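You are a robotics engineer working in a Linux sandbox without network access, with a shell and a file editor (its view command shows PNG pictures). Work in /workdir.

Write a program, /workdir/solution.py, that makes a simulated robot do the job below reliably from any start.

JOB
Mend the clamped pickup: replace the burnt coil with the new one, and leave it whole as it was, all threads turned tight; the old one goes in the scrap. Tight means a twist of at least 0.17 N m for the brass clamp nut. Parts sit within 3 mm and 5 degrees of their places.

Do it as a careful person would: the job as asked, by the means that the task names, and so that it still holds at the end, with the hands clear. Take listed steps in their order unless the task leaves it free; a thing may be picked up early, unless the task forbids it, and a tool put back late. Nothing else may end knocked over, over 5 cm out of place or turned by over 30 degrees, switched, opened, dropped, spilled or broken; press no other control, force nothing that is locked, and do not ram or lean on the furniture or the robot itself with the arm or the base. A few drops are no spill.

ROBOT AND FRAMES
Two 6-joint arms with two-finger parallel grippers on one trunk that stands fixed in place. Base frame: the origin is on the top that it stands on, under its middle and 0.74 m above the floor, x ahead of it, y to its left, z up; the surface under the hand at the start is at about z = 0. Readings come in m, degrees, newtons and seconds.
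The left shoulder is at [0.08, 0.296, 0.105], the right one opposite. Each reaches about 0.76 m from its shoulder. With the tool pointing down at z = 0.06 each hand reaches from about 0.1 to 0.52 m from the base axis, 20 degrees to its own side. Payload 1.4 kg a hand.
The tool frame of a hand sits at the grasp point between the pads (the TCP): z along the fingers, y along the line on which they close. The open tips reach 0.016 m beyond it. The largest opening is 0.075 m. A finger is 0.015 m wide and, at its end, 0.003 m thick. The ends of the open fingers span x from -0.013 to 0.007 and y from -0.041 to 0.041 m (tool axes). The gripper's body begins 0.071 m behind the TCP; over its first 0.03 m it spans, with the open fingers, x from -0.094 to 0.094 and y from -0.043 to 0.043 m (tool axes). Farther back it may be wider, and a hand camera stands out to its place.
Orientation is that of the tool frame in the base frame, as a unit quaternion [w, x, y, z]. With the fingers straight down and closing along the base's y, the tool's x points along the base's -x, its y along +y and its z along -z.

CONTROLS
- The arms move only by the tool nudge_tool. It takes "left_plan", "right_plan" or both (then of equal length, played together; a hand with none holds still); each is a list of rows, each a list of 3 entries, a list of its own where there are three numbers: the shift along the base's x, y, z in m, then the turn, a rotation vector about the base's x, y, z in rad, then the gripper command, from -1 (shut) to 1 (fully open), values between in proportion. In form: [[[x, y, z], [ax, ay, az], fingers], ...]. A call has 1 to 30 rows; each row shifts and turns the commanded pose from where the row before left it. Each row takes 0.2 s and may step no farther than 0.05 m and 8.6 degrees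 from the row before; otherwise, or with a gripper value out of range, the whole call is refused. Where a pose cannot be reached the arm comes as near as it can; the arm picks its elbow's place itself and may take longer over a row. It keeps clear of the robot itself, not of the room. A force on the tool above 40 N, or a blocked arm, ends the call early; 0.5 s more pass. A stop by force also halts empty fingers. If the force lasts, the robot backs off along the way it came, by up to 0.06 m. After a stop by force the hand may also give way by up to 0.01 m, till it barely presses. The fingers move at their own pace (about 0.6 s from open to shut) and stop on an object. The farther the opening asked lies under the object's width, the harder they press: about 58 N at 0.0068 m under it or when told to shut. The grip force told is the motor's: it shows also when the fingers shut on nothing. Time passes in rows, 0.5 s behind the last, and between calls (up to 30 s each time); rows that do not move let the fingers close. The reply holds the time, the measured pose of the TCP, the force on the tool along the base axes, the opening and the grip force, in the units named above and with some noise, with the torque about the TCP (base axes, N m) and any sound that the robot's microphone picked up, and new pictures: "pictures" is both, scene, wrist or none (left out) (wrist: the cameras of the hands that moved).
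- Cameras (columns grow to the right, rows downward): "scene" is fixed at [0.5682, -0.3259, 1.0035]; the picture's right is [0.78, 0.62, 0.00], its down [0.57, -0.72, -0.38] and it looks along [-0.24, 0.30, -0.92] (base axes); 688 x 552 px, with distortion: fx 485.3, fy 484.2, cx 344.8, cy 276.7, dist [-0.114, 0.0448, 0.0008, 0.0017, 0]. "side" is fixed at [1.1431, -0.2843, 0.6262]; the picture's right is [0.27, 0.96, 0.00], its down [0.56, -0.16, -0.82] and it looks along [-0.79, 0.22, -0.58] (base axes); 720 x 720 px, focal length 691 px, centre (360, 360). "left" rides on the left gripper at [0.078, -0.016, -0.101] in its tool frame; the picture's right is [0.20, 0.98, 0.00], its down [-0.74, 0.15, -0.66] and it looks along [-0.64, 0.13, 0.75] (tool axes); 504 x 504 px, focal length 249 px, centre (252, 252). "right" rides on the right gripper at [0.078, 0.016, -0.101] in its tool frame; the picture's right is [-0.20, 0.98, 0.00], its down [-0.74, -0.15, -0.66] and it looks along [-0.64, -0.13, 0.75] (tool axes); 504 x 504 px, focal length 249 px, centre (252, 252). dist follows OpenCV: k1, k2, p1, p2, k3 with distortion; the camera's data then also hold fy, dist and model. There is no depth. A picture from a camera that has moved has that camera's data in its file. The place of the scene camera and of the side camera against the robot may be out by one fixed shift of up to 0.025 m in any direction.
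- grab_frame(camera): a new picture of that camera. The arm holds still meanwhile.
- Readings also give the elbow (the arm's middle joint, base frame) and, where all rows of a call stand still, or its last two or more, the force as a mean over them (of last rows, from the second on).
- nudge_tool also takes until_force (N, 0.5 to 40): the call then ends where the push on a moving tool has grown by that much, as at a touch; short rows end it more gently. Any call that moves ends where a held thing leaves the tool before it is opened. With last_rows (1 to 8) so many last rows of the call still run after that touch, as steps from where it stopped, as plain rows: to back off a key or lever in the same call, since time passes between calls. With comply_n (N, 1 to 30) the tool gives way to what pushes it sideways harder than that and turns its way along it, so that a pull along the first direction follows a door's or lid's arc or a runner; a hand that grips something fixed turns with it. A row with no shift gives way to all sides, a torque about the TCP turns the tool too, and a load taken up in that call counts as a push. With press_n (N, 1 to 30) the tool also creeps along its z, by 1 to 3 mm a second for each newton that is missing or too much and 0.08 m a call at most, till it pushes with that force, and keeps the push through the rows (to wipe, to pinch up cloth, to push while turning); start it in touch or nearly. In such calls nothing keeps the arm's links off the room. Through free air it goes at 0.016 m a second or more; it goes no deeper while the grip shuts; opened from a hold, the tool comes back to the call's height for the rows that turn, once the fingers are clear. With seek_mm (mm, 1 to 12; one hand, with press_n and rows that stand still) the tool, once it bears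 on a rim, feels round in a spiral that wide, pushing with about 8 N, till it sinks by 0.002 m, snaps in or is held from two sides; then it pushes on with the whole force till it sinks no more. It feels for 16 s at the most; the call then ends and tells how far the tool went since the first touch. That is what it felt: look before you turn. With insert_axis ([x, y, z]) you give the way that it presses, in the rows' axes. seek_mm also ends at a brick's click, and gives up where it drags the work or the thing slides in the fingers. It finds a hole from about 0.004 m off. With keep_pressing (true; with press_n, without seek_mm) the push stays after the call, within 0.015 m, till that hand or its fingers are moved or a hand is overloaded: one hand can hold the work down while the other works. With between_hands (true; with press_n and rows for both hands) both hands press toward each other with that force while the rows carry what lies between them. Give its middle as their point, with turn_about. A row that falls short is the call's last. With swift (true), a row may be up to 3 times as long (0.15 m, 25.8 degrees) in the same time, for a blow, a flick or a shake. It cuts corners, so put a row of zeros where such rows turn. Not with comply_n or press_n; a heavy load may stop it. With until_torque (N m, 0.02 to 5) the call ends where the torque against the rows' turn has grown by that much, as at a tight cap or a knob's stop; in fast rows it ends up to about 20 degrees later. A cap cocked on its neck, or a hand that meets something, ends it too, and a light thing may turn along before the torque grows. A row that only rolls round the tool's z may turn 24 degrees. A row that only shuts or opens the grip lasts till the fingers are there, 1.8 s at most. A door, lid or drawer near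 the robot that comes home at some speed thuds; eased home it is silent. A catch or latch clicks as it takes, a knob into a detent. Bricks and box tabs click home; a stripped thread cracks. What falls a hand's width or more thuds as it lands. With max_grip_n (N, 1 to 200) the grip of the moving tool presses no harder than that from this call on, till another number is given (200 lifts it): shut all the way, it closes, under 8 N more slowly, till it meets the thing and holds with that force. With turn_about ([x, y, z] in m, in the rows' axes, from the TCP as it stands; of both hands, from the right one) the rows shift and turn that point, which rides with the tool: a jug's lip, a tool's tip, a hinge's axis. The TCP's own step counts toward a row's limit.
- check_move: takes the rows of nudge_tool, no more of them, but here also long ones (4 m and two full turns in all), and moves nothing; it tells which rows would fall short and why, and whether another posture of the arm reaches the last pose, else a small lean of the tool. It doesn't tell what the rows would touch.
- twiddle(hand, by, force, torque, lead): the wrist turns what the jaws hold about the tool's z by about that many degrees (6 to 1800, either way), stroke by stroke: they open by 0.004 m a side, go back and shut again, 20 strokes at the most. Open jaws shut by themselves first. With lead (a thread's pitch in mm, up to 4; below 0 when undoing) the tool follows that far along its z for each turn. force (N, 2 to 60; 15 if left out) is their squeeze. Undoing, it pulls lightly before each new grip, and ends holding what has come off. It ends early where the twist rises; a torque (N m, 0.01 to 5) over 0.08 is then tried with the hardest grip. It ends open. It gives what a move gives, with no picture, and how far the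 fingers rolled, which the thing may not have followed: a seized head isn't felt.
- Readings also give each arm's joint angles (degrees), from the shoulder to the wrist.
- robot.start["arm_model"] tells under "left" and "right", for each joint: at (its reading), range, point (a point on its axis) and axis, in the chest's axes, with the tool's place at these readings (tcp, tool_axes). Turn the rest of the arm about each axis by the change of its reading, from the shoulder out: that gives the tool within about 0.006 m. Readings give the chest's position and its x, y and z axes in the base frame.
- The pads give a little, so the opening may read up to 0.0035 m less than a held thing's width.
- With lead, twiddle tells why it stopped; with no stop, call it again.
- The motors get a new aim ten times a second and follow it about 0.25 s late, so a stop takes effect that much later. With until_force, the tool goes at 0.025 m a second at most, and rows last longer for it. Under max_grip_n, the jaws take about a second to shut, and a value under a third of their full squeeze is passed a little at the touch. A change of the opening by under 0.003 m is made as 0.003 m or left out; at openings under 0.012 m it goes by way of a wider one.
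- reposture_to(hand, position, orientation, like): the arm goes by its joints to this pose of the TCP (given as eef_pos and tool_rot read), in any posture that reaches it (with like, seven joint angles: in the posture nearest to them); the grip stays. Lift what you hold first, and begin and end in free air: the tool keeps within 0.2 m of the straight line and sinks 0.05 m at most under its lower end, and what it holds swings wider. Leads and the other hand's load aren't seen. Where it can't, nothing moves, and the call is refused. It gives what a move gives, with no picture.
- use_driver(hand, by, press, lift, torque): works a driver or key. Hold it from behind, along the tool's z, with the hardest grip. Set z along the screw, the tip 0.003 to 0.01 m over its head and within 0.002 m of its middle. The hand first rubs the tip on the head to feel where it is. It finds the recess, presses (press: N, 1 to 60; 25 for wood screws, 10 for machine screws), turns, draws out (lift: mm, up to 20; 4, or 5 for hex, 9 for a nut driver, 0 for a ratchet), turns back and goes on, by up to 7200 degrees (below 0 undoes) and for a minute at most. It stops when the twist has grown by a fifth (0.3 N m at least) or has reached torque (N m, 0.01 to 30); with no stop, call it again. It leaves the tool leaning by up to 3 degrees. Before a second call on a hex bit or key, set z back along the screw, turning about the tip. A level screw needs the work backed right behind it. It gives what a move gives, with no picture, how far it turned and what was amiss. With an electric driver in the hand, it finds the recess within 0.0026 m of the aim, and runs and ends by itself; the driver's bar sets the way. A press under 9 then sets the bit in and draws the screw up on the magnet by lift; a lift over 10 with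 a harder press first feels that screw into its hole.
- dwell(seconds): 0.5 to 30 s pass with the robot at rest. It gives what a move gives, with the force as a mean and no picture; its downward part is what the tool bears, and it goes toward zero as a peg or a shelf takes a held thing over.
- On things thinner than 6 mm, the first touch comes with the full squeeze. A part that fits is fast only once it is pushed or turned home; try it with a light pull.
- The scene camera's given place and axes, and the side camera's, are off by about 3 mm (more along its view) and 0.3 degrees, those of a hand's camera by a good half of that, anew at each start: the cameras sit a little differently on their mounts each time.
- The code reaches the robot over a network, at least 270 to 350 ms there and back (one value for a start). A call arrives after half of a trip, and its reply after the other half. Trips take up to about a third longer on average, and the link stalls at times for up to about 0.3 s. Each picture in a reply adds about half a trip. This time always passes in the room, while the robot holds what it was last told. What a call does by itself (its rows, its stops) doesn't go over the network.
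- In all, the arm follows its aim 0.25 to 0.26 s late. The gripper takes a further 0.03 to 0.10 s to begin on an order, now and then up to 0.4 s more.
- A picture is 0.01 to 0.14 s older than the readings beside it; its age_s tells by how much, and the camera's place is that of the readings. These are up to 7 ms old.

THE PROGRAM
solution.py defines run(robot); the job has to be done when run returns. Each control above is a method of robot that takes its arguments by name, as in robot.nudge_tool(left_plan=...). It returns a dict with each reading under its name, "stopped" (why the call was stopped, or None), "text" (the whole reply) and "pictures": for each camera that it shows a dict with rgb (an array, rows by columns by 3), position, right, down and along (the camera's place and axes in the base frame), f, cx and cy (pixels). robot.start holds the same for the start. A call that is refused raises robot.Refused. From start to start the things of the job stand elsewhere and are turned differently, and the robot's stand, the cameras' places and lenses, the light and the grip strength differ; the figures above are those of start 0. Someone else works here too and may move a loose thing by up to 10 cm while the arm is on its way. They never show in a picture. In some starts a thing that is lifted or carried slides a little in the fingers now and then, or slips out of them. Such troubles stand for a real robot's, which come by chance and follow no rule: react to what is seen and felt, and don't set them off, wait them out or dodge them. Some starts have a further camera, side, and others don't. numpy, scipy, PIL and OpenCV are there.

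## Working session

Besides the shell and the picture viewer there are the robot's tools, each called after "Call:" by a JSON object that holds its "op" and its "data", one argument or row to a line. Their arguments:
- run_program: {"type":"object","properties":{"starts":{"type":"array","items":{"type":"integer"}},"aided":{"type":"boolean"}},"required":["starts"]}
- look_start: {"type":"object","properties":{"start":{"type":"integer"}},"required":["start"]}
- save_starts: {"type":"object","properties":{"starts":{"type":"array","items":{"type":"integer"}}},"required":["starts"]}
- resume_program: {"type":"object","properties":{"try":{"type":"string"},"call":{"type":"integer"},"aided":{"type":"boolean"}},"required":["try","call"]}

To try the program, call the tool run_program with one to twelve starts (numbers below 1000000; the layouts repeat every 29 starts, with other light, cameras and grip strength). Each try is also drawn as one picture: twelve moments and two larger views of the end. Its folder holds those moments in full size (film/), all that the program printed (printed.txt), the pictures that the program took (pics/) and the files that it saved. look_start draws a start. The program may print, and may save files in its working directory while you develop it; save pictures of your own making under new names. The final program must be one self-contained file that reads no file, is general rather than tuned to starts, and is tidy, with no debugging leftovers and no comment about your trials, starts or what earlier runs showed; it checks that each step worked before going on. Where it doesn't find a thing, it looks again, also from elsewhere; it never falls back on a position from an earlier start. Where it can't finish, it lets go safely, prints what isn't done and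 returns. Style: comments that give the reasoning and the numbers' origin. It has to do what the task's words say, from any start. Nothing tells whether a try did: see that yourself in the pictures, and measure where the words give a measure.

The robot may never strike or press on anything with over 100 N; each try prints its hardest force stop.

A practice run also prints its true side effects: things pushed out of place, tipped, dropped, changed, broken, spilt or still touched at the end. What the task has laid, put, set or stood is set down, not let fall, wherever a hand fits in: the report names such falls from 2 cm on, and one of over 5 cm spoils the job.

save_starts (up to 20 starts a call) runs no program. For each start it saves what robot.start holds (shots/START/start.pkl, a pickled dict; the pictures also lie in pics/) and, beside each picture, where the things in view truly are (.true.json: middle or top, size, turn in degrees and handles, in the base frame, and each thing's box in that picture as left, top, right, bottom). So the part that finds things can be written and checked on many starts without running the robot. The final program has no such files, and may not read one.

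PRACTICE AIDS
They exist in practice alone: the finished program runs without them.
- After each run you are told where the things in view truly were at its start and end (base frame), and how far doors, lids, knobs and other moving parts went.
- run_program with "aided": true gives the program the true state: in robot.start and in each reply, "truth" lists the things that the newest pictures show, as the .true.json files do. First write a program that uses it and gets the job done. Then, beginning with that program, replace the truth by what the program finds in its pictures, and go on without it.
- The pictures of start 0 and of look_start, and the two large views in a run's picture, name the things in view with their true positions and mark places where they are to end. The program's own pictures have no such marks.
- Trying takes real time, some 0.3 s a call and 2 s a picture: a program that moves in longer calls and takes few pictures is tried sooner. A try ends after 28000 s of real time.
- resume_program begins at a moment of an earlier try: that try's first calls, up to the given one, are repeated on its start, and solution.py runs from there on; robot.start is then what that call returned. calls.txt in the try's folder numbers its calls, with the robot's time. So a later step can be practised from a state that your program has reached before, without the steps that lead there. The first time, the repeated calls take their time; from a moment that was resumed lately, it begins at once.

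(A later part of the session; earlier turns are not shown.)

```bash
cd /workdir; for s in 17 2; do echo == $s; grep "===\|rise\|error\|slip_on\|truth brass" runs/015_start$s/log.txt | grep -v "settle" | cut -c1-150 | sed -n '8,110p' | awk '/rise/{printf "%.1f/%.1f ",$2,$3;next}{print}'; done
```

```text
== 17
=== state 230 off clamp bar
=== state 247 off cover
=== state 265 off burnt coil
      error [ 0.4 -0.5 55.   0.2  0.1 -0.5]
      error [-2.2 -0.3 16.  -0.1  0.2 -0.1]
      error [ 0.6 -0.8 15.5 -0.  -0.1 -0.1]
      error [ 0.  0. 16.  0. -0. -0.]
[293] slip_on<put_on<run t=674.5 r p=[ 264.7 -178.4   43.8] F=[-1.1, 0.0, 0.8] M=[-0.03, 0.01, 0.02] w=0.0292 j7=45.1 stopped in row 8 (right hand): t
      error [ 0.3  0.4  1.  -0.2 -0.2 -0.1]
=== state 297 on new coil
      error [-1.  -0.2 53.2 -0.2 -0.9 -0.6]
      error [ 1.3 -1.3 19.1  0.3 -1.1  0.5]
      error [-1.5  0.8 15.  -0.2  0.8 -0.4]
      error [-0.   0.5 17.1  0.  -0.  -0. ]
[325] slip_on<put_on<run t=713.8 r p=[ 263.7 -178.2   42.7] F=[-0.8, -0.1, 0.5] M=[0.04, 0.0, 0.01] w=0.0371 j7=45.7 stopped in row 8 (right hand): th
      error [ 0.8  0.6  1.6 -0.2  1.2 -0.1]
=== state 329 on cover
      error [-2.5  2.1 38.6 -0.6 -1.  -1. ]
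      error [-0.7  0.2 26.9  0.2  0.   0. ]
      error [-0.  -0.5 26.8  0.   0.3  0.2]
      error [-0.4  0.4 27.3 -0.1 -0.1  0. ]
[357] slip_on<put_on<run t=752.7 r p=[ 263.7 -177.5   59.6] F=[-2.2, -0.4, 1.4] M=[-0.03, -0.1, 0.0] w=0.0214 j7=45.6 stopped in row 12 (right hand): 
      error [ 0.2  0.1 -0.3  0.2  0.1  0.2]
=== state 361 on clamp bar
      error [-1.4 -0.8 22.  -0.3  3.3 -0.2]
      error [-0.   1.3 10.9 -0.2  1.1  0.3]
      error [-1.2 -0.1 11.1 -0.1 -0.2 -0.2]
      error [-0.1  0.2 11.   0.1 -0.1 -0.2]
[387] slip_on<put_on<run t=790.4 r p=[ 322.5 -204.4   84.9] F=[-1.6, -0.8, -0.6] M=[0.0, 0.03, -0.03] w=0.0238 j7=-42.5 stopped in row 3 (right hand):
      error [-0.5  0.2  9.4  0.   0.  -0.2]
[389] slip_on<put_on<run t=792.9 r p=[ 322.6 -204.9   77.4] F=[-2.6, -2.0, -0.7] M=[-0.02, -0.1, -0.02] w=0.0236 j7=-42.5 stopped in row 5 (right hand
      error [-1.  -0.8  1.7 -0.7  2.5 -0.2]
      truth brass clamp nut [0.146, -0.121, 0.006] 60.0 0
      truth brass clamp nut [0.323, -0.204, 0.065] 56.0 0
=== state 393 on clamp nut
6.0/5.8 6.0/5.2 5.8/4.6 5.3/4.0 4.6/3.4 3.7/2.8 3.1/2.2 2.6/1.6 2.2/1.0 1.7/0.3 0.8/0.0       truth brass clamp nut [0.146, -0.121, 0.006] 60.0 0
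      truth brass clamp nut [0.322, -0.205, 0.059] 76.0 0
=== state 460 down clamp nut
      error [-1.6 -1.2 20.5  1.  -1.8  0.4]
      error [ 1.4  0.5 10.7  0.4 -0.8 -0.1]
      error [ 0.5  0.2 10.7  0.1 -0.4  0.1]
[485] slip_on<put_on<run t=1022.5 r p=[ 208.2 -154.4   82. ] F=[-1.4, 0.5, 0.8] M=[0.0, -0.11, 0.01] w=0.0238 j7=-19.4 stopped in row 6 (right hand): 
      error [-0.8 -0.7  1.7 -0.6 -0.7  0.1]
      truth brass clamp nut [0.209, -0.155, 0.065] 73.0 0
      truth brass clamp nut [0.322, -0.205, 0.059] 76.0 0
=== state 489 on clamp nut
6.5/5.5 6.6/4.9 6.5/4.8 6.4/4.7 5.9/4.2 5.9/4.2 5.7/4.0 5.4/3.7 4.8/3.1 4.4/2.7 4.3/2.6 4.2/2.5 4.0/2.5 3.8/2.4 3.7/2.4 3.6/2.4 3.5/2.4 3.4/2.4 3.5/2.3 3.4/2.3 3.3/2.3 3.2/2.2 3.1/2.2 3.0/2.2 3.0/2.1 3.1/2.1 3.0/2.1 3.0/2.0 2.9/2.0 2.9/2.0 2.9/1.9 3.0/1.9 3.1/1.8 3.0/1.8 3.0/1.8 3.0/1.7 3.0/1.7 2.9/1.7 2.9/1.6 2.5/1.6 == 2
=== state 224 off clamp bar
=== state 242 off cover
=== state 263 off burnt coil
      error [ 0.4 -1.4 56.  -0.3  0.4  0.3]
      error [ 0.4  0.3 15.4  0.4 -0.4 -0. ]
[281] slip_on<put_on<run t=651.8 l p=[301.9 212.1  43.7] F=[-0.9, 0.6, 2.1] M=[0.11, -0.02, 0.01] w=0.0292 j7=70.7 stopped in row 8 (left hand): the f
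      error [ 0.6  0.2  0.6  0.4 -0.5 -0. ]
=== state 285 on new coil
      error [-1.4  1.2 55.9  0.  -1.4 -0. ]
      error [ 1.9 -0.9 18.  -0.  -0.4 -0. ]
      error [-0.6  0.2 17.3  0.2  1.  -0.1]
      error [-1.7 -0.4 17.5  0.3  1.2 -0.1]
      error [ 0.9  1.2 16.1  0.2 -0.7  0.4]
      error [ 1.5 -0.6 16.5 -0.4 -1.7  0.1]
      error [-1.8  0.1 17.8  0.4  1.3  0.1]
[329] slip_on<put_on<run t=710.1 l p=[301.5 211.8  58.3] F=[-1.6, 1.0, 0.0] M=[0.0, 0.0, -0.02] w=0.037 j7=69.8 stopped in row 3 (left hand): the forc
      error [-3.   0.1 16.2 -0.   2.2 -0.4]
[331] slip_on<put_on<run t=712.2 l p=[301.4 211.8  58.2] F=[-1.8, 0.2, 0.1] M=[-0.03, 0.04, -0.01] w=0.037 j7=69.8 stopped in row 3 (left hand): the f
      error [-3.1  0.2 16.3 -0.2  2.4 -0.4]
[333] slip_on<put_on<run t=714.3 l p=[301.  211.7  58.2] F=[-2.2, 0.4, -0.8] M=[-0.04, 0.03, 0.01] w=0.037 j7=69.8 stopped in row 2 (left hand): the f
      error [-2.9  0.5 16.1 -0.1  1.9 -0.3]
[335] slip_on<put_on<run t=716.3 l p=[301.1 212.2  58.4] F=[1.3, -0.6, -0.2] M=[0.01, 0.0, 0.01] w=0.037 j7=69.8
      error [ 1.7 -0.2 15.7 -0.1 -2.3  0.8]
      error [-1.5  0.3 17.3  0.4  1.1 -0.4]
      error [-0.8  0.4 17.8  0.3  0.8 -0. ]
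      error [-0.2  0.1 18.4  0.6  0.4  0. ]
[356] slip_on<put_on<run t=742.1 l p=[301.6 213.6  44.6] F=[-0.6, -0.3, 1.9] M=[0.06, -0.01, 0.03] w=0.037 j7=70.4 stopped in row 8 (left hand): the f
      error [ 1.   1.2  0.4 -0.1 -1.2  0.3]
=== state 360 on cover
      error [ 0.6  1.7 35.5 -0.4 -1.8  0. ]
      error [ 0.  -0.6 26.7 -0.4  0.1 -0.1]
      error [-0.1 -0.4 26.6 -0.   0.3  0.3]
      error [ 0.6 -0.1 27.2 -0.1 -0.4 -0. ]
      error [-0.1  0.  26.8  0.2  0.   0.2]
[394] slip_on<put_on<run t=790.8 l p=[300.9 211.8  64.7] F=[-1.7, -0.5, 0.3] M=[0.03, -0.07, 0.03] w=0.0214 j7=69.8 stopped in row 11 (left hand): the
      error [ 0.1  0.9 -1.2  0.7 -0.2  0.1]
=== state 398 on clamp bar
      error [ 0.3 -2.5 20.  -0.   0.9 -0.7]
      error [-2.1 -0.3 10.5 -0.2  0.4 -0. ]
      error [ 0.9 -0.6 10.9 -0.1 -0.4  0.1]
      error [-0.1  0.2 10.8 -0.1  0.1  0.1]
[428] slip_on<put_on<run t=835.3 l p=[269.6 156.   86. ] F=[-0.8, 1.3, -0.7] M=[-0.01, 0.02, 0.01] w=0.0237 j7=3.9 stopped in row 3 (left hand): the f
      error [ 0.1  0.3  9.3 -0.2 -0.   0.1]
[430] slip_on<put_on<run t=837.3 l p=[269.5 156.   86.1] F=[-1.2, 1.7, -0.2] M=[-0.01, 0.01, 0.03] w=0.0237 j7=3.9 stopped in row 2 (left hand): the f
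      error [ 0.1  0.2  9.3 -0.3 -0.   0. ]
[432] slip_on<put_on<run t=839.4 l p=[269.6 156.2  86. ] F=[-0.6, 0.5, 0.2] M=[0.02, -0.01, -0.01] w=0.0237 j7=3.9 stopped in row 2 (left hand): the f
      error [ 0.2  0.2  9.2 -0.3 -0.   0. ]
[434] slip_on<put_on<run t=841.4 l p=[269.7 156.   86.7] F=[-2.3, 1.1, -1.1] M=[-0.01, -0.03, -0.03] w=0.0237 j7=3.9
      error [-0.1 -0.3 11.  -0.3 -0.3  0. ]
[437] slip_on<put_on<run t=845.4 l p=[268.6 156.7  78.9] F=[0.4, -0.5, 1.4] M=[0.14, 0.07, 0.01] w=0.0237 j7=3.9 stopped in row 6 (left hand): the for
      error [-0.1 -1.5  2.1 -0.9  1.3 -0. ]
      truth brass clamp nut [0.365, 0.337, 0.006] -124.0 0
      truth brass clamp nut [0.272, 0.162, 0.065] -111.0 0
=== state 441 on clamp nut
6.1/5.2 5.8/4.6 5.2/4.0 4.6/3.4 3.9/2.8 3.3/2.2 2.8/1.6 2.2/1.0 1.5/0.4 0.9/0.0       truth brass clamp nut [0.365, 0.337, 0.006] -124.0 0
      truth brass clamp nut [0.272, 0.162, 0.06] 154.0 0
=== state 504 down clamp nut
      error [ 1.6 -1.6 23.4 -0.1 -0.5  0.5]
      error [ 0.3 -0.2 10.9 -0.  -0.9 -0. ]
[522] slip_on<put_on<run t=1052.7 l p=[331.  269.9  77.6] F=[-0.7, 0.5, 0.1] M=[0.04, 0.03, -0.02] w=0.0237 j7=-20.3 stopped in row 6 (left hand): the
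      error [ 0.1 -0.7  1.8 -0.1 -2.4 -0.1]
      truth brass clamp nut [0.332, 0.27, 0.065] -155.0 0
      truth brass clamp nut [0.272, 0.162, 0.06] 153.0 0
=== state 526 on clamp nut
5.8/4.9 5.3/4.3 4.7/3.6 3.0/3.0 2.9/2.4 2.4/1.8 1.9/1.2 1.2/0.6 0.6/0.0       truth brass clamp nut [0.332, 0.27, 0.06] -128.0 0
      truth brass clamp nut [0.272, 0.162, 0.06] 153.0 0
=== state 582 down clamp nut
1.0/0.0 0.3/0.0 0.8/0.0 0.2/0.0 0.7/0.0 0.6/0.0 0.4/0.0 0.9/0.0 0.1/0.0 1.3/0.0 0.6/0.0 1.3/0.0 0.5/0.0       truth brass clamp nut [0.333, 0.271, 0.058] 21.0 0
      truth brass clamp nut [0.272, 0.163, 0.058] 28.0 0
=== state 844 tight
```

```bash
cd /workdir; for s in 2 5 0; do echo == $s; tac runs/015_start$s/log.txt | awk '/===/{exit}{print}' | tac | cut -c1-210 | head -50; done
```

```text
== 2
[846] travel<send_home<make_way t=1637.0 l p=[396.4 295.1 120.6] F=[-1.6, -1.0, 0.0] M=[0.0, -0.04, -0.01] w=0.0462 j7=0.4
[848] travel<take<fetch t=1641.8 r p=[288.2  -3.2  82.2] F=[0.7, 1.5, 1.1] M=[-0.04, 0.0, 0.0] w=0.052 j7=18.7
   [849] see burnt coil 0.81 at [303.  -12.9  13.1] yaw 30.1 tilt 5.1
== 5
[284] travel<send_home<make_way t=659.5 l p=[398.6 295.1 133.5] F=[2.3, -0.4, 0.9] M=[0.02, 0.04, 0.04] w=0.0522 j7=1.1
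[286] travel<take<fetch t=662.5 r p=[ 285.3 -200.5   69.5] F=[-0.3, -0.7, 1.8] M=[-0.02, 0.02, 0.0] w=0.052 j7=29.9
   [287] see new coil 0.91 at [ 277.6 -195.5    7.7] yaw 166.7 tilt 3.0
[288] settle<take<fetch t=664.7 r p=[ 274.2 -193.2   43.1] F=[3.6, 0.3, 0.6] M=[0.04, -0.01, 0.01] w=0.052 j7=35.4
[289] settle<take<fetch t=665.9 r p=[ 276.  -194.3   44.7] F=[2.8, 1.9, -0.3] M=[0.0, 0.07, 0.0] w=0.052 j7=35.4
   [290] see new coil 0.99 at [ 277.2 -196.7    8.8] yaw 166.3 tilt 2.2
[291] settle<take<fetch t=668.0 r p=[ 273.9 -197.6   27.7] F=[-0.6, 0.6, 1.3] M=[-0.02, 0.05, -0.04] w=0.052 j7=35.1
[292] settle<take<fetch t=669.3 r p=[ 276.  -195.6   26.7] F=[-2.4, -0.2, 0.2] M=[0.0, 0.01, 0.02] w=0.052 j7=35.1
[293] shut<take<fetch t=671.3 r p=[ 276.1 -194.8   26.5] F=[1.0, -0.4, 0.1] M=[-0.01, 0.02, 0.03] w=0.0294 j7=35.2
[294] lift<take<fetch t=673.1 r p=[ 278.1 -193.3   40.3] F=[-0.1, 0.3, -1.8] M=[0.02, -0.06, 0.0] w=0.0294 j7=35.2
   [295] held new coil 0.94 at [ 277.9 -195.2   22.5] yaw 166.5 tilt 2.1
[298] travel<park<fetch t=678.7 r p=[358.1 -49.9  52.7] F=[-0.2, 0.8, 1.5] M=[-0.03, 0.0, -0.01] w=0.0294 j7=8.1
   [299] held new coil 0.95 at [358.4 -51.   35.2] yaw -148.6 tilt 0.5
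[300] touch_down<park<fetch t=682.0 r p=[360.6 -47.1  27.8] F=[1.4, 0.5, 1.4] M=[0.04, -0.06, 0.0] w=0.0294 j7=8.0
[301] open<let_go<park t=683.4 r p=[360.3 -47.5  25.7] F=[-3.0, -2.0, -1.0] M=[0.0, 0.01, 0.02] w=0.0524 j7=8.0
[302] let_go<park<fetch t=685.1 r p=[361.  -47.8  60.3] F=[-0.7, 1.1, -1.1] M=[0.02, -0.02, -0.01] w=0.0524 j7=8.0
   [303] see new coil 1.00 at [361.3 -48.5  10.2] yaw -148.1 tilt 1.5
[305] travel<take<fetch t=688.1 r p=[357.  -48.1  81.3] F=[2.7, 2.4, 0.7] M=[0.02, 0.03, 0.01] w=0.0524 j7=8.0
   [306] see new coil 0.98 at [360.9 -46.9  10.2] yaw -148.0 tilt 1.6
[307] settle<take<fetch t=690.5 r p=[358.9 -48.5  50.5] F=[-2.1, -1.2, 0.2] M=[-0.01, 0.02, -0.06] w=0.0524 j7=7.8
[308] settle<take<fetch t=691.7 r p=[359.7 -47.8  47.2] F=[0.0, 0.7, 1.1] M=[0.04, 0.03, -0.01] w=0.0524 j7=7.7
   [309] see new coil 0.98 at [360.9 -47.6   9.2] yaw -148.0 tilt 1.8
[310] settle<take<fetch t=693.8 r p=[358.3 -49.2  26.1] F=[-0.6, -0.5, 1.5] M=[0.02, 0.04, 0.01] w=0.0524 j7=7.7
[311] settle<take<fetch t=695.0 r p=[359.6 -48.3  27.6] F=[-3.2, -2.4, -0.4] M=[0.01, -0.01, 0.08] w=0.0524 j7=7.9
[312] shut<take<fetch t=697.1 r p=[359.2 -48.   27.6] F=[-0.2, 0.2, 0.0] M=[-0.01, 0.0, -0.02] w=0.0294 j7=7.9
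[313] lift<take<fetch t=698.9 r p=[360.2 -47.1  41.5] F=[-0.9, -0.1, -2.8] M=[0.05, 0.02, 0.01] w=0.0292 j7=7.9
   [314] held new coil 0.90 at [362.1 -47.6  23.5] yaw -148.1 tilt 1.5
[317] travel<park<fetch t=704.1 r p=[ 277.8 -111.4   55.3] F=[0.3, 0.7, 0.5] M=[-0.03, 0.0, 0.04] w=0.0292 j7=21.3
   [318] held new coil 0.96 at [ 279.1 -112.2   37.4] yaw -163.0 tilt 0.6
[319] touch_down<park<fetch t=707.3 r p=[ 278.6 -109.    27.3] F=[-0.3, -0.1, 0.1] M=[0.03, -0.04, -0.03] w=0.0292 j7=21.5 stopped in row 9 (right hand): the force on the tool changed by as much as was asked; t
[320] open<let_go<park t=708.7 r p=[ 278.7 -109.1   27.3] F=[0.0, -0.7, 0.2] M=[0.01, 0.0, -0.02] w=0.0522 j7=21.5
[321] let_go<park<fetch t=710.4 r p=[ 279.3 -109.2   68.1] F=[-1.4, -1.2, -1.1] M=[0.02, -0.01, -0.01] w=0.0522 j7=21.4
   [322] see new coil 0.99 at [ 280.5 -109.8    9.6] yaw -162.9 tilt 1.3
[324] travel<take<fetch t=713.5 r p=[ 277.2 -110.5   77.5] F=[1.0, -1.0, 0.7] M=[0.01, 0.02, 0.02] w=0.0522 j7=21.4
   [325] see new coil 0.99 at [ 280.5 -109.4    9.3] yaw -162.7 tilt 1.1
[326] settle<take<fetch t=715.9 r p=[ 277.4 -109.6   48. ] F=[1.4, -0.5, 0.6] M=[-0.04, 0.04, -0.01] w=0.0522 j7=21.4
   [327] see new coil 0.98 at [ 280.3 -109.6    8.9] yaw -162.7 tilt 1.6
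[328] settle<take<fetch t=718.0 r p=[ 277.3 -109.7   26.4] F=[0.4, -0.5, 2.0] M=[0.01, 0.05, 0.03] w=0.0522 j7=21.6
[329] shut<take<fetch t=720.0 r p=[ 277.7 -109.8   25.4] F=[-2.2, -0.4, 1.1] M=[0.09, -0.07, -0.02] w=0.0294 j7=21.6
[330] lift<take<fetch t=721.6 r p=[ 279.  -109.    37.8] F=[0.3, 0.8, -3.0] M=[0.03, 0.01, -0.02] w=0.0294 j7=21.6
   [331] held new coil 0.96 at [ 281.8 -109.7   21.6] yaw -162.9 tilt 1.5
[334] travel<park<fetch t=727.0 r p=[358.7 -48.7  52.8] F=[-0.3, -0.2, 0.0] M=[-0.02, 0.04, -0.04] w=0.0294 j7=7.7
   [335] held new coil 0.96 at [361.5 -48.5  36.3] yaw -148.0 tilt 0.4
[336] touch_down<park<fetch t=730.2 r p=[356.  -51.7  27.1] F=[-2.3, -2.4, -1.0] M=[-0.01, -0.02, 0.0] w=0.0292 j7=7.6 stopped in row 9 (right hand): the force on the tool changed by as much as was asked; the c
[337] open<let_go<park t=731.7 r p=[356.  -51.6  26.8] F=[0.5, -0.2, 0.9] M=[0.0, 0.04, 0.02] w=0.0522 j7=7.6
[338] let_go<park<fetch t=733.3 r p=[355.9 -51.1  63.8] F=[0.2, -0.2, -1.3] M=[0.03, -0.04, 0.04] w=0.0522 j7=7.6
   [339] see new coil 0.98 at [358.9 -50.4   9.9] yaw -147.9 tilt 1.7
== 0
[404] travel<take<fetch t=809.2 r p=[551.5 -59.4  78. ] F=[3.1, 1.3, 0.9] M=[-0.05, 0.03, 0.03] w=0.0522 j7=-16.6
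   [405] see new coil 0.78 at [547.4 -78.5  16.5] yaw 51.4 tilt 36.9
```

```bash
cd /workdir; ls; wc -l src/*; cat solution.py; cat dev2.py
```

```text
__pycache__
ba.py
cal.pkl
col.py
dev.py
dev2.py
fing.py
fing2.py
fing3.py
fing4.py
geo.py
kin0.py
lay.py
lay2.py
lib.py
mont.py
ortho.py
pics
runs
seated.pkl
shots
show.py
solution.py
src
start0
t1.py
t2.py
t3.py
t4.py
t5.py
t6.py
t7.py
v
   11 src/a_head.py
  186 src/b_geometry.py
   86 src/c_things.py
  162 src/d_vision.py
  234 src/e_arm.py
  676 src/f_job.py
 1355 total
import sys;sys.path.insert(0,'/workdir')
from dev2 import *
def run(robot):
    job=Job(Spy(robot));job.survey();log('offsets',job.arm.offsets,job.arm.mount[:3,3]*1000,job.scene_shift*1000);save(job,'surveyed')
    job.find(job.coil)
    for p in (*job.nuts,job.bar,job.cover,job.burnt):
        job.take_off(p);tell(job,p.name.split()[-1],'jig');save(job,'off '+p.name)
    for p in (job.coil,job.cover,job.bar):
        job.put_on(p);tell(job,p.name.split()[-1],'jig');save(job,'on '+p.name)
    for p in job.nuts:
        job.put_on(p);tell(job,p.name.split()[-1],'jig');save(job,'on '+p.name)
        job.run_down(p);tell(job,'nut','jig');save(job,'down '+p.name)
    job.tighten();tell(job,'nut','jig','bar');save(job,'tight')
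    job.scrap();save(job,'scrap')
    for a in job.arms: job.send_home(a)
"""Development wrapper: logs, overlay pictures and state for resuming."""
import sys,glob,types,pickle,time,os
sys.path.insert(0,'/workdir')
core=types.ModuleType('core');sys.modules['core']=core
for f in sorted(glob.glob('/workdir/src/[a-z]_*.py')): exec(compile(open(f).read(),f,'exec'),core.__dict__)
from core import *
np.set_printoptions(precision=1,suppress=True,linewidth=200)
def vec(M): return np.r_[M[:3,3]*1000,np.degrees(rotation_vector(M))]
LOG=None
def log(*a):
    global LOG
    if LOG is None: LOG=open('log.txt','w',buffering=1)
    print(*a,file=LOG)
class Spy:
    def __init__(s,robot,n=0): s.r=robot;s.start=robot.start;s.n=n;s.truth=[];s.k=0
    def __getattr__(s,name):
        if name=='Refused': return s.r.Refused
        def f(**k):
            r=getattr(s.r,name)(**k);s.n+=1;s.truth=r.get('truth',s.truth);fr=sys._getframe(1);who=[]
            while fr and len(who)<4:
                if fr.f_code.co_name not in('play','move'): who.append(fr.f_code.co_name)
                fr=fr.f_back
            h=k.get('hand') or ('left' if 'left_plan' in k else 'right')
            if h+'_eef_pos' in r:
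                extra=[x for x in r['text'].split('\n') if not x.startswith(('left_','right_','time_s','chest','left joints','right joints'))]
                log(f"[{s.n}] {'<'.join(who[:3])} t={r['time_s']} {h[0]} p={np.array(r[h+'_eef_pos'])*1000} F={r[h+'_contact_force']} M={r[h+'_wrist_torque']} w={r[h+'_gripper_width']} j7={r[h+'_joint angles'][6]}",*extra)
            elif name=='check_move' and 'short' in r['text']: log(f'[{s.n}] check',r['text'][:300])
            return r
        return f
def overlay(view,shape,M,z=2):
    im=cv2.resize(view.image.astype(np.uint8)[...,::-1],None,fx=z,fy=z,interpolation=cv2.INTER_CUBIC)
    P,_=outline_of(shape,M,view.pose[:3,3]);P=moved(M,P);ok=view.clear[view.cells(P)]>0
    for a in (view.pixels(P[ok])+.5)*z-.5: cv2.circle(im,tuple(np.round(a*16).astype(int).tolist()),14,(0,0,255),-1,cv2.LINE_AA,4)
    return im[:760]
def note(job,kind,*a):
    spy=job.robot;os.makedirs('dbg',exist_ok=True)
    if kind=='error': log('      error',np.r_[a[0][:3]*1000,np.degrees(a[0][3:])])
    elif kind=='map':
        (m,b),away,used=a;im=np.zeros(m.shape+(3,),np.uint8);im[m]=(0,160,0);im[b]=(80,40,160);im[~away]//=2;im[used]=255
        cv2.imwrite(f'dbg/{spy.n:04d}_map.png',cv2.resize(im[::-1,::-1],None,fx=3,fy=3,interpolation=cv2.INTER_NEAREST))
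    elif kind=='say': log('     ',*a)
    else:
        thing,view,pose,match=a
        log(f'   [{spy.n}] {kind} {thing.name} {match:.2f} at {pose[:3,3]*1000} yaw {yaw_of(pose):.1f} tilt {tilt_of(pose):.1f}'+(f' rel {vec(inv(job.jig.pose)@pose)}' if kind=='fitted' else ''))
        cv2.imwrite(f'dbg/{spy.n:04d}_{kind}_{thing.name.replace(" ","")}.jpg',overlay(view,job.jig_shape() if thing is job.jig else thing.shape,pose),[1,88])
Job.note=note
View.__getstate__=lambda s:{k:(v.astype(np.uint8) if k=='image' else v) for k,v in s.__dict__.items() if k not in('edge_maps','colours')}
def _set(s,d): s.__dict__.update(d);s.image=s.image.astype(np.float32)
View.__setstate__=_set
def save(job,tag=''):
    spy=job.robot;job.robot=None
    for a in job.arms:a.robot=None
    pickle.dump(job,open(f'state_{spy.n}.pkl','wb'));log(f'=== state {spy.n} {tag}');job.robot=spy
    for a in job.arms:a.robot=spy
def load(robot,run,n):
    job=pickle.load(open(f'/workdir/runs/{run}/state_{n}.pkl','rb'));spy=job.robot=Spy(robot,n)
    for a in job.arms:a.robot=spy
    return job
def tell(job,*names):
    for t in job.robot.truth:
        if any(n in t['name'] for n in names): log('      truth',t['name'],t.get('centre'),t['yaw'],t.get('tilt'))
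```

```bash
cd /workdir; cat src/a_head.py src/b_geometry.py src/c_things.py
```

```text
"""Replace the burnt coil of the clamped pickup."""

import re
from functools import cached_property

import cv2
import numpy as np
from scipy.optimize import least_squares
from scipy.spatial.transform import Rotation


# ---------------------------------------------------------------- frames
# Poses are 4 x 4 matrices, lengths are in metres, and angles are in degrees unless
# they belong to a rotation vector.

inv, norm = np.linalg.inv, np.linalg.norm
UP = np.array([0.0, 0.0, 1.0])


def rotation(vector):
    return Rotation.from_rotvec(vector).as_matrix()


def rotation_vector(matrix):
    return Rotation.from_matrix(matrix[:3, :3]).as_rotvec()


def frame(place=(0, 0, 0), axes=None):
    pose = np.eye(4)
    pose[:3, 3] = place
    if axes is not None:
        pose[:3, :3] = axes
    return pose


def level(x=0.0, y=0.0, z=0.0, yaw=0.0):
    return frame((x, y, z), rotation(UP * np.radians(yaw)))


def lifted(pose, height):
    return level(z=height) @ pose


def moved(pose, points):
    return np.asarray(points) @ pose[:3, :3].T + pose[:3, 3]


def twist(six):
    return frame(six[:3], rotation(six[3:]))


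def untwist(pose):
    return np.r_[pose[:3, 3], rotation_vector(pose)]


def yaw_of(pose):
    return np.degrees(np.arctan2(pose[1, 0], pose[0, 0]))


def tilt_of(pose):
    return np.degrees(np.arccos(np.clip(pose[2, 2], -1, 1)))


def wrapped(angle, period=360):
    return (angle + period / 2) % period - period / 2


def spread(across, height, tilt, yaw):
    """Standard deviations of a pose in its own axes, from millimetres and degrees."""
    return np.r_[np.ones(2) * across / 1000, height / 1000, np.radians(np.r_[np.ones(2) * tilt, yaw])]


def steps(reach, step):
    return np.arange(-(reach // step), reach // step + 1) * step


def grid(*axes):
    return np.stack(np.meshgrid(*axes, indexing="ij"), axis=-1)


# ---------------------------------------------------------------- shapes

class Block:
    """An upright prism with a rounded rectangle for its outline; a flat mark if it has no height.

    `edges` names the edges that show well in pictures: (t)op rim, (b)ottom rim, (s)ides.
    """

    def __init__(self, length, width, corner, bottom, top, x=0.0, y=0.0, fillet=0.0, edges="tb"):
        self.bottom, self.top, self.fillet, self.edges = bottom, top, fillet, edges
        self.centre, self.size = np.array([x, y]), np.array([length, width])
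        half = self.size / 2 - corner
        points, normals = [], []
        for quarter, signs in enumerate(((1, 1), (-1, 1), (-1, -1), (1, -1))):
            count = max(3, round(corner / 0.001)) if corner else 0
            for angle in (quarter + (np.arange(count) + 0.5) / max(count, 1)) * np.pi / 2:
                normals.append(np.array([np.cos(angle), np.sin(angle)]))
                points.append(half * signs + corner * normals[-1])
            normal = np.array(((0, 1), (-1, 0), (0, -1), (1, 0))[quarter], float)
            side = 2 * half[quarter % 2]
            count = round(side / 0.002)
            for along in (np.arange(count) + 0.5) / max(count, 1) * side:
                normals.append(normal)
                points.append(half * signs + corner * normal + along * np.array([-normal[1], normal[0]]))
        self.points = np.c_[np.array(points) + self.centre, np.zeros(len(points))]
        self.normals = np.c_[np.array(normals), np.zeros(len(points))]
        angles = np.arange(16) * np.pi / 8
        around = np.c_[np.cos(angles), np.sin(angles)]
        self.planes = np.r_[np.c_[around, np.zeros(16)], [UP, -UP]]
        self.offsets = np.r_[abs(around) @ half + corner + around @ self.centre, top, -bottom]

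    def outline(self, eye):
        """Points on the edges that face the eye, and the edges' directions there."""
        facing = np.sum((eye - self.points) * self.normals, axis=1) > 0
        tangents = np.cross(UP, self.normals)
        points, directions = [np.zeros((0, 3))], [np.zeros((0, 3))]
        if "t" in self.edges:
            # A rounded rim shows where the ray grazes it, or half way round on the near side.
            core = self.points + self.top * UP - self.fillet * (self.normals + UP)
            out = np.where(facing[:, None], self.normals + UP, np.cross(tangents, eye - core))
            points.append(core + self.fillet * out / norm(out, axis=1, keepdims=True))
            directions.append(tangents)
        if "b" in self.edges:
            points.append(self.points[facing] + self.bottom * UP)
            directions.append(-tangents[facing])
        if "s" in self.edges:
            radius, away = self.size[0] / 2, eye[:2] - self.centre
            heights = np.arange(self.bottom + 0.002, self.top - 0.001, 0.002)
            for sign in (-1, 1) if norm(away) > 2 * radius else ():
                angle = np.arctan2(away[1], away[0]) + sign * np.arccos(radius / norm(away))
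                flank = self.centre + radius * np.array([np.cos(angle), np.sin(angle)])
                points.append(np.c_[np.tile(flank, (len(heights), 1)), heights])
                directions.append(np.tile(-sign * UP, (len(heights), 1)))
        return np.vstack(points), np.vstack(directions)

    def hides(self, eye, points, margin):
        """Which of the points lie behind this block, grown by `margin`."""
        if self.top == self.bottom:
            return np.zeros(len(points), bool)
        slope = (points - eye) @ self.planes.T
        reach = (self.offsets + margin - self.planes @ eye) / np.where(slope == 0, 1e-12, slope)
        return np.where(slope < 0, reach, 0).max(axis=1) < np.where(slope >= 0, reach, 1).min(axis=1)


class Wire:
    """A chain of straight edges that hides nothing."""

    def __init__(self, corners):
        pairs = list(zip(corners[:-1], corners[1:]))
        pieces = [np.linspace(a, b, 3 + int(norm(b - a) / 0.002))[1:-1] for a, b in pairs]
        self.points = np.vstack(pieces)
        self.directions = np.vstack([np.tile((b - a) / norm(b - a), (len(piece), 1))
                                     for (a, b), piece in zip(pairs, pieces)])

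    def outline(self, eye):
        return self.points, self.directions

    def hides(self, eye, points, margin):
        return np.zeros(len(points), bool)


class Placed:
    """A block set at a pose."""

    def __init__(self, block, pose):
        self.block, self.pose, self.back = block, pose, inv(pose)

    def outline(self, eye):
        points, directions = self.block.outline(moved(self.back, eye))
        return moved(self.pose, points), directions @ self.pose[:3, :3].T

    def hides(self, eye, points, margin):
        return self.block.hides(moved(self.back, eye), moved(self.back, points), margin)


def placed(shape, pose):
    return [Placed(block, pose) for block in shape]


def disc(diameter, bottom, top=None, x=0.0, edges="t", fillet=0.0):
    return Block(diameter, diameter, diameter / 2, bottom, bottom if top is None else top, x, 0.0, fillet, edges)


def outline_of(shape, pose, eye, others=()):
    """The edge points of a shape, in its own frame, that neither it nor the other blocks hide."""
    own_eye = moved(inv(pose), eye)
    pieces = [block.outline(own_eye) for block in shape]
    points, directions = (np.vstack(arrays) for arrays in zip(*pieces))
    owner = np.repeat(np.arange(len(shape)), [len(piece[0]) for piece in pieces])
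    hidden = np.zeros(len(points), bool)
    for index, block in enumerate(shape):
        hidden |= block.hides(own_eye, points, -0.0005) & (owner != index)
    for block in others:
        hidden |= block.hides(eye, moved(pose, points), 0.0005)
    return points[~hidden], directions[~hidden]


# ---------------------------------------------------------------- the things of the job
# Sizes are those of the parts as the hand cameras show them. Each shape has its origin
# under its middle and its length along x.

STUD_X, STUD_TOP = 0.062, 0.066
PIN_X, PIN_TOP = 0.025, 0.037
BOARD_TOP, TRAY_FLOOR, TRAY_RIM = 0.009, 0.004, 0.025
PITCH = 0.001  # rise of a nut in one turn
THREAD_LENGTH = 0.006  # a nut that has risen so far is free


# Colours are tests on View.colours, in which the mat is (0, 0, 1).
def mat(red, blue, light):
    return (np.hypot(red, blue) < 0.075) & (light > 0.4) & (light < 1.6)


def board(red, blue, light):
    return (abs(red - 0.5) < 0.17) & (abs(blue - 0.08) < 0.06) & (light > 0.5)


def not_bench(red, blue, light):
    return ~mat(red, blue, light) & ~board(red, blue, light)


def orange(red, blue, light):
    return (red > np.where(light > 1.35, 0.27, 0.45)) & (blue < -0.04 - 0.12 * red) & (blue > -red)


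def scorched(red, blue, light):
    return (red > 0.06) & (red < 0.6) & (abs(blue + 0.02) < 0.15) & (light < 0.8)


def cream(red, blue, light):
    return (abs(red - 0.14) < 0.1) & (abs(blue + 0.06) < 0.17) & (light > 1.15)


def blue_paint(red, blue, light):
    return blue - red > 0.15


def brass(red, blue, light):
    return (blue < -0.25) & (red < -blue)


def red_plastic(red, blue, light):
    return (red > 0.68) & (abs(blue) < 0.13)


class Thing:
    """A thing of the job and what is believed about it.

    `seat` is its place in the jig's frame, and `entry` how far over that it first meets
    the pins, the coil or the studs.
    """

    def __init__(self, name, shape, colour, seat=(0, 0, 0), entry=0.0):
        self.name, self.shape, self.colour = name, shape, colour
        self.seat, self.entry = frame(seat), entry
        self.length, self.width = shape[0].size
        self.height = shape[0].top
        self.round = self.length == self.width
        self.pose = None
        self.grip = None  # the tool's pose in its frame when it was last taken

    def corners(self):
        return grid([-self.length / 2, self.length / 2], [-self.width / 2, self.width / 2],
                    [0, self.height]).reshape(-1, 3)


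def pole_marks(height):
    return [disc(0.0047, height, x=0.01 * (index - 2.5)) for index in range(6)]


# The jig's sides mirror the mat, so only its top rim is of use.
JIG = [Block(0.1591, 0.0689, 0, 0, 0.018, fillet=0.001, edges="t"),
       *(disc(0.005, 0.018, STUD_TOP, x, "ts") for x in (-STUD_X, STUD_X))]
MAGNETS = [Block(0.0884, 0.0157, 0, 0.018, 0.025, y=y, edges="t") for y in (-0.0116, 0.0116)]
PINS = [disc(0.0033, 0.025, PIN_TOP, x, "ts") for x in (-PIN_X, PIN_X)]
COIL = [Block(0.080, 0.0304, 0.0152, 0, 0.0133), *pole_marks(0.0133)]
COVER = [Block(0.0882, 0.038, 0.0062, 0, 0.0178, fillet=0.0003), *pole_marks(0.0178)]
BAR = [Block(0.148, 0.0218, 0.0053, 0.0006, 0.0105, fillet=0.0007),
       *(disc(0.0078, 0.0105, x=x) for x in (-STUD_X, STUD_X))]
NUT = [disc(0.0244, 0.0002, 0.0123, edges="tb", fillet=0.0006), disc(0.006, 0.0123)]
TRAY = [Block(0.150, 0.110, 0.012, 0, TRAY_RIM)]
```

```bash
cd /workdir; cat src/d_vision.py
```

```text
# ---------------------------------------------------------------- seeing

EDGE_DIRECTIONS = 12
STRONG_EDGE = 12.0  # grey levels a pixel; the grain and the mat's mottle stay under about 8


def camera_pose(picture):
    left, _, right = np.linalg.svd(np.array([picture["right"], picture["down"], picture["along"]], float).T)
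    return frame(picture["position"], left @ right)


class View:
    """A picture with the pose that its camera is believed to have had."""

    def __init__(self, picture, pose):
        self.image, self.pose = picture["rgb"].astype(np.float32), pose
        self.focal = np.array([picture["f"], picture.get("fy", picture["f"])])
        self.centre = np.array([picture["cx"], picture["cy"]]) - 0.5
        self.distortion = picture.get("dist")
        self.clear = np.pad(np.ones(np.array(self.image.shape[:2]) - 6, np.uint8), 3)

    def pixels(self, points):
        local = moved(inv(self.pose), points)
        flat = np.clip(local[..., :2] / np.maximum(local[..., 2:], 1e-3), -1.5, 1.5)
        if self.distortion is not None:
            k1, k2, p1, p2, k3 = self.distortion
            x, y = flat[..., :1], flat[..., 1:]
            r = x * x + y * y
            skew = [2 * p1 * x * y + p2 * (r + 2 * x * x), p1 * (r + 2 * y * y) + 2 * p2 * x * y]
            flat = flat * (1 + r * (k1 + r * (k2 + r * k3))) + np.concatenate(skew, axis=-1)
        return flat * self.focal + self.centre

    def cells(self, points):
        """Row and column of each point; what is out of the picture falls on its blanked border."""
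        pixels = np.clip(np.rint(self.pixels(points)), 0, np.array(self.clear.shape[::-1]) - 1).astype(int)
        return pixels[..., 1], pixels[..., 0]

    def blank(self, polygon):
        corners = np.rint(self.pixels(polygon)).astype(np.int32)
        cv2.fillPoly(self.clear, [corners], 0)
        cv2.polylines(self.clear, [corners], True, 0, 7)

    def trace(self, pose, points, directions):
        """Pixels of edge points, with the edges' unit normals there."""
        pixels = self.pixels(moved(pose, points))
        along = self.pixels(moved(pose, points + 1e-4 * directions)) - pixels
        return pixels, along[:, ::-1] * [-1, 1] / (norm(along, axis=1, keepdims=True) + 1e-12)

    def nearest_edges(self, pixels, normals, reach):
        """Distance along each normal to the likeliest edge within `reach` pixels, and its strength."""
        offsets = steps(reach + 1, 0.5)
        line = pixels[:, None] + offsets[:, None] * normals[:, None]
        profile = 0
        for side in (-1, 0, 1):
            places = (line + side * (normals[:, ::-1] * [1, -1])[:, None]).astype(np.float32)
            profile += cv2.remap(self.image, places, None, cv2.INTER_CUBIC, borderMode=cv2.BORDER_REPLICATE) / 3
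        slope = norm(profile[:, 2:] - profile[:, :-2], axis=2)
        before, here, after, offsets = slope[:, :-2], slope[:, 1:-1], slope[:, 2:], offsets[2:-2]
        merit = (here >= before) * (here > after) * np.minimum(here, 80) ** 0.7 * np.exp(-(offsets / reach) ** 2)
        best = np.arange(len(pixels)), merit.argmax(axis=1)
        bend = np.minimum(before[best] - 2 * here[best] + after[best], -1e-6)
        found = merit[best] > 0
        return (offsets[best[1]] + 0.25 * (before[best] - after[best]) / bend) * found, here[best] * found

    @cached_property
    def edge_maps(self):
        """For each direction, how surely an edge with that normal passes near each pixel."""
        smooth = cv2.GaussianBlur(self.image, (0, 0), 1)
        right, down = cv2.Sobel(smooth, -1, 1, 0) / 8, cv2.Sobel(smooth, -1, 0, 1) / 8
        angles = np.arange(EDGE_DIRECTIONS, dtype=np.float32) * np.pi / EDGE_DIRECTIONS
        maps = np.array([norm(right * np.cos(angle) + down * np.sin(angle), axis=2) for angle in angles])
        maps = np.clip((maps - 2) / 10, 0, 1) * (maps / (maps.max(axis=0) + 1e-6)) ** 8
        maps = np.array([cv2.GaussianBlur(cv2.dilate(one, np.ones((3, 3))), (0, 0), 1.5) for one in maps])
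        return np.where(self.clear, maps, 0.25)

    @cached_property
    def colours(self):
        """Log of red and of blue over green, and the brightness, each against the green mat's."""
        image = cv2.GaussianBlur(self.image, (0, 0), 0.8) + 4
        red, blue = np.log(image[..., 0] / image[..., 1]), np.log(image[..., 2] / image[..., 1])
        light = image.max(axis=2)
        # Colour casts run from blue to yellow, so they leave the sum of the two nearly alone.
        mat = (red + blue < -0.11) & (abs(red - blue) < 0.22) & (red < -0.02) & (light > 50)
        if mat.sum() < 2000:
            return red + 0.11, blue + 0.09, light / 130
        return red - np.median(red[mat]), blue - np.median(blue[mat]), light / np.median(light[mat])

    def share(self, colour, points):
        """Whether each point has the colour (1 or 0); not a number where it is out of sight."""
        cells = self.cells(points)
        return np.where(self.clear[cells], colour(*(layer[cells] for layer in self.colours)), np.nan)


def likely_poses(view, shape, guess, doubt, others=(), count=4):
    """Try a grid of poses within two standard deviations and keep those with most edges in place."""
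    pixel = norm(guess[:3, 3] - view.pose[:3, 3]) / view.focal[0]
    step = max(3 * pixel, doubt[:2].min() / 9)
    shifts = grid(*map(steps, 2 * doubt[:3], (step, step, 2 * step))).reshape(-1, 3) @ guess[:3, :3].T
    turns = grid(*map(steps, 2 * doubt[3:], np.radians((7, 5, 3.5)))).reshape(-1, 3)
    points, directions = outline_of(shape, guess, view.pose[:3, 3], others)
    found = []
    for turn in turns if len(points) else ():
        pose = guess @ frame(axes=rotation(turn))
        if norm(turn) > 0.3:
            points, directions = outline_of(shape, pose, view.pose[:3, 3], others)
        few = slice(None, None, 1 + len(points) // 100)
        _, normals = view.trace(pose, points[few], directions[few])
        bins = np.rint(np.arctan2(normals[:, 1], normals[:, 0]) / np.pi * EDGE_DIRECTIONS).astype(int)
        rows, columns = view.cells(moved(pose, points[few]) + shifts[:, None])
        merit = view.edge_maps[bins % EDGE_DIRECTIONS, rows, columns].mean(axis=1)
        found.append((merit.max(), frame(shifts[merit.argmax()]) @ pose))
    return [pose for _, pose in sorted(found, key=lambda pair: -pair[0])[:count]]


def fit(view, shape, start, guess, doubt, others=(), reaches=(6, 4, 3, 2, 1.5, 1.5)):
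    """Pull a shape's edges onto the picture's; returns the pose and the share of edges that match."""
    pose = start
    for reach in reaches:
        points, directions = outline_of(shape, pose, view.pose[:3, 3], others)
        seen = view.clear[view.cells(moved(pose, points))] > 0
        if seen.sum() < max(15, 0.25 * len(points)):
            return pose, 0.0
        points = points[seen]
        pixels, normals = view.trace(pose, points, directions[seen])
        gaps, strength = view.nearest_edges(pixels, normals, reach)
        slopes = np.stack([np.sum((view.pixels(moved(pose @ twist(1e-5 * axis), points)) - pixels) * normals, axis=1)
                           for axis in np.eye(6)], axis=1) / 1e-5
        strayed, change = untwist(inv(guess) @ pose), np.zeros(6)
        for _ in range(6):
            weights = np.clip((strength - 8) / 30, 0, 1) / (1 + ((gaps - slopes @ change) / (0.3 * reach)) ** 2) ** 2
            change = np.linalg.solve(slopes.T * weights @ slopes + np.diag(doubt ** -2.0),
                                     slopes.T @ (weights * gaps) - strayed / doubt ** 2)
        pose = pose @ twist(change)
    return pose, np.mean((abs(gaps - slopes @ change) < 1) & (strength > STRONG_EDGE))


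def locate(view, shape, guess, doubt, others=()):
    starts = [guess] + likely_poses(view, shape, guess, doubt, others)
    return max((fit(view, shape, start, guess, doubt, others) for start in starts), key=lambda pair: pair[1])


def patches(view, thing, low, high, count=3):
    """Level poses between two corners where a patch of the thing's size and colour lies on the bench."""
    cell, ring = 0.004, 0.014
    points = grid(np.arange(low[0], high[0], cell), np.arange(low[1], high[1], cell), thing.height)[:, :, 0]
    foreign = np.nan_to_num(view.share(not_bench, points), nan=0.5).astype(np.float32)
    own = np.nan_to_num(view.share(thing.colour, points), nan=0.2).astype(np.float32)
    window = grid(*[steps(thing.length / 2 + 2 * ring, cell)] * 2, 0)[:, :, 0]
    yaws, merits = np.arange(0, 1 if thing.round else 180, 7.5), []
    for yaw in yaws:
        outside = (abs(moved(level(yaw=-yaw), window))[..., :2] - [thing.length / 2, thing.width / 2]).max(axis=2)
        box, border = outside < 0, (outside > cell) & (outside < cell + ring)
        merits.append(cv2.filter2D(0.6 * own + 0.4 * foreign, -1, box / box.sum())
                      - cv2.filter2D(0.4 * own + 0.3 * foreign, -1, border / border.sum()))
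    best, merit, found = np.argmax(merits, axis=0), np.max(merits, axis=0), []
    for _ in range(count):
        index = np.unravel_index(merit.argmax(), merit.shape)
        found.append((level(*points[index][:2], 0, yaws[best[index]]), merit[index]))
        merit[norm(points - points[index], axis=2) < 0.6 * thing.length] = -1
    return found
```

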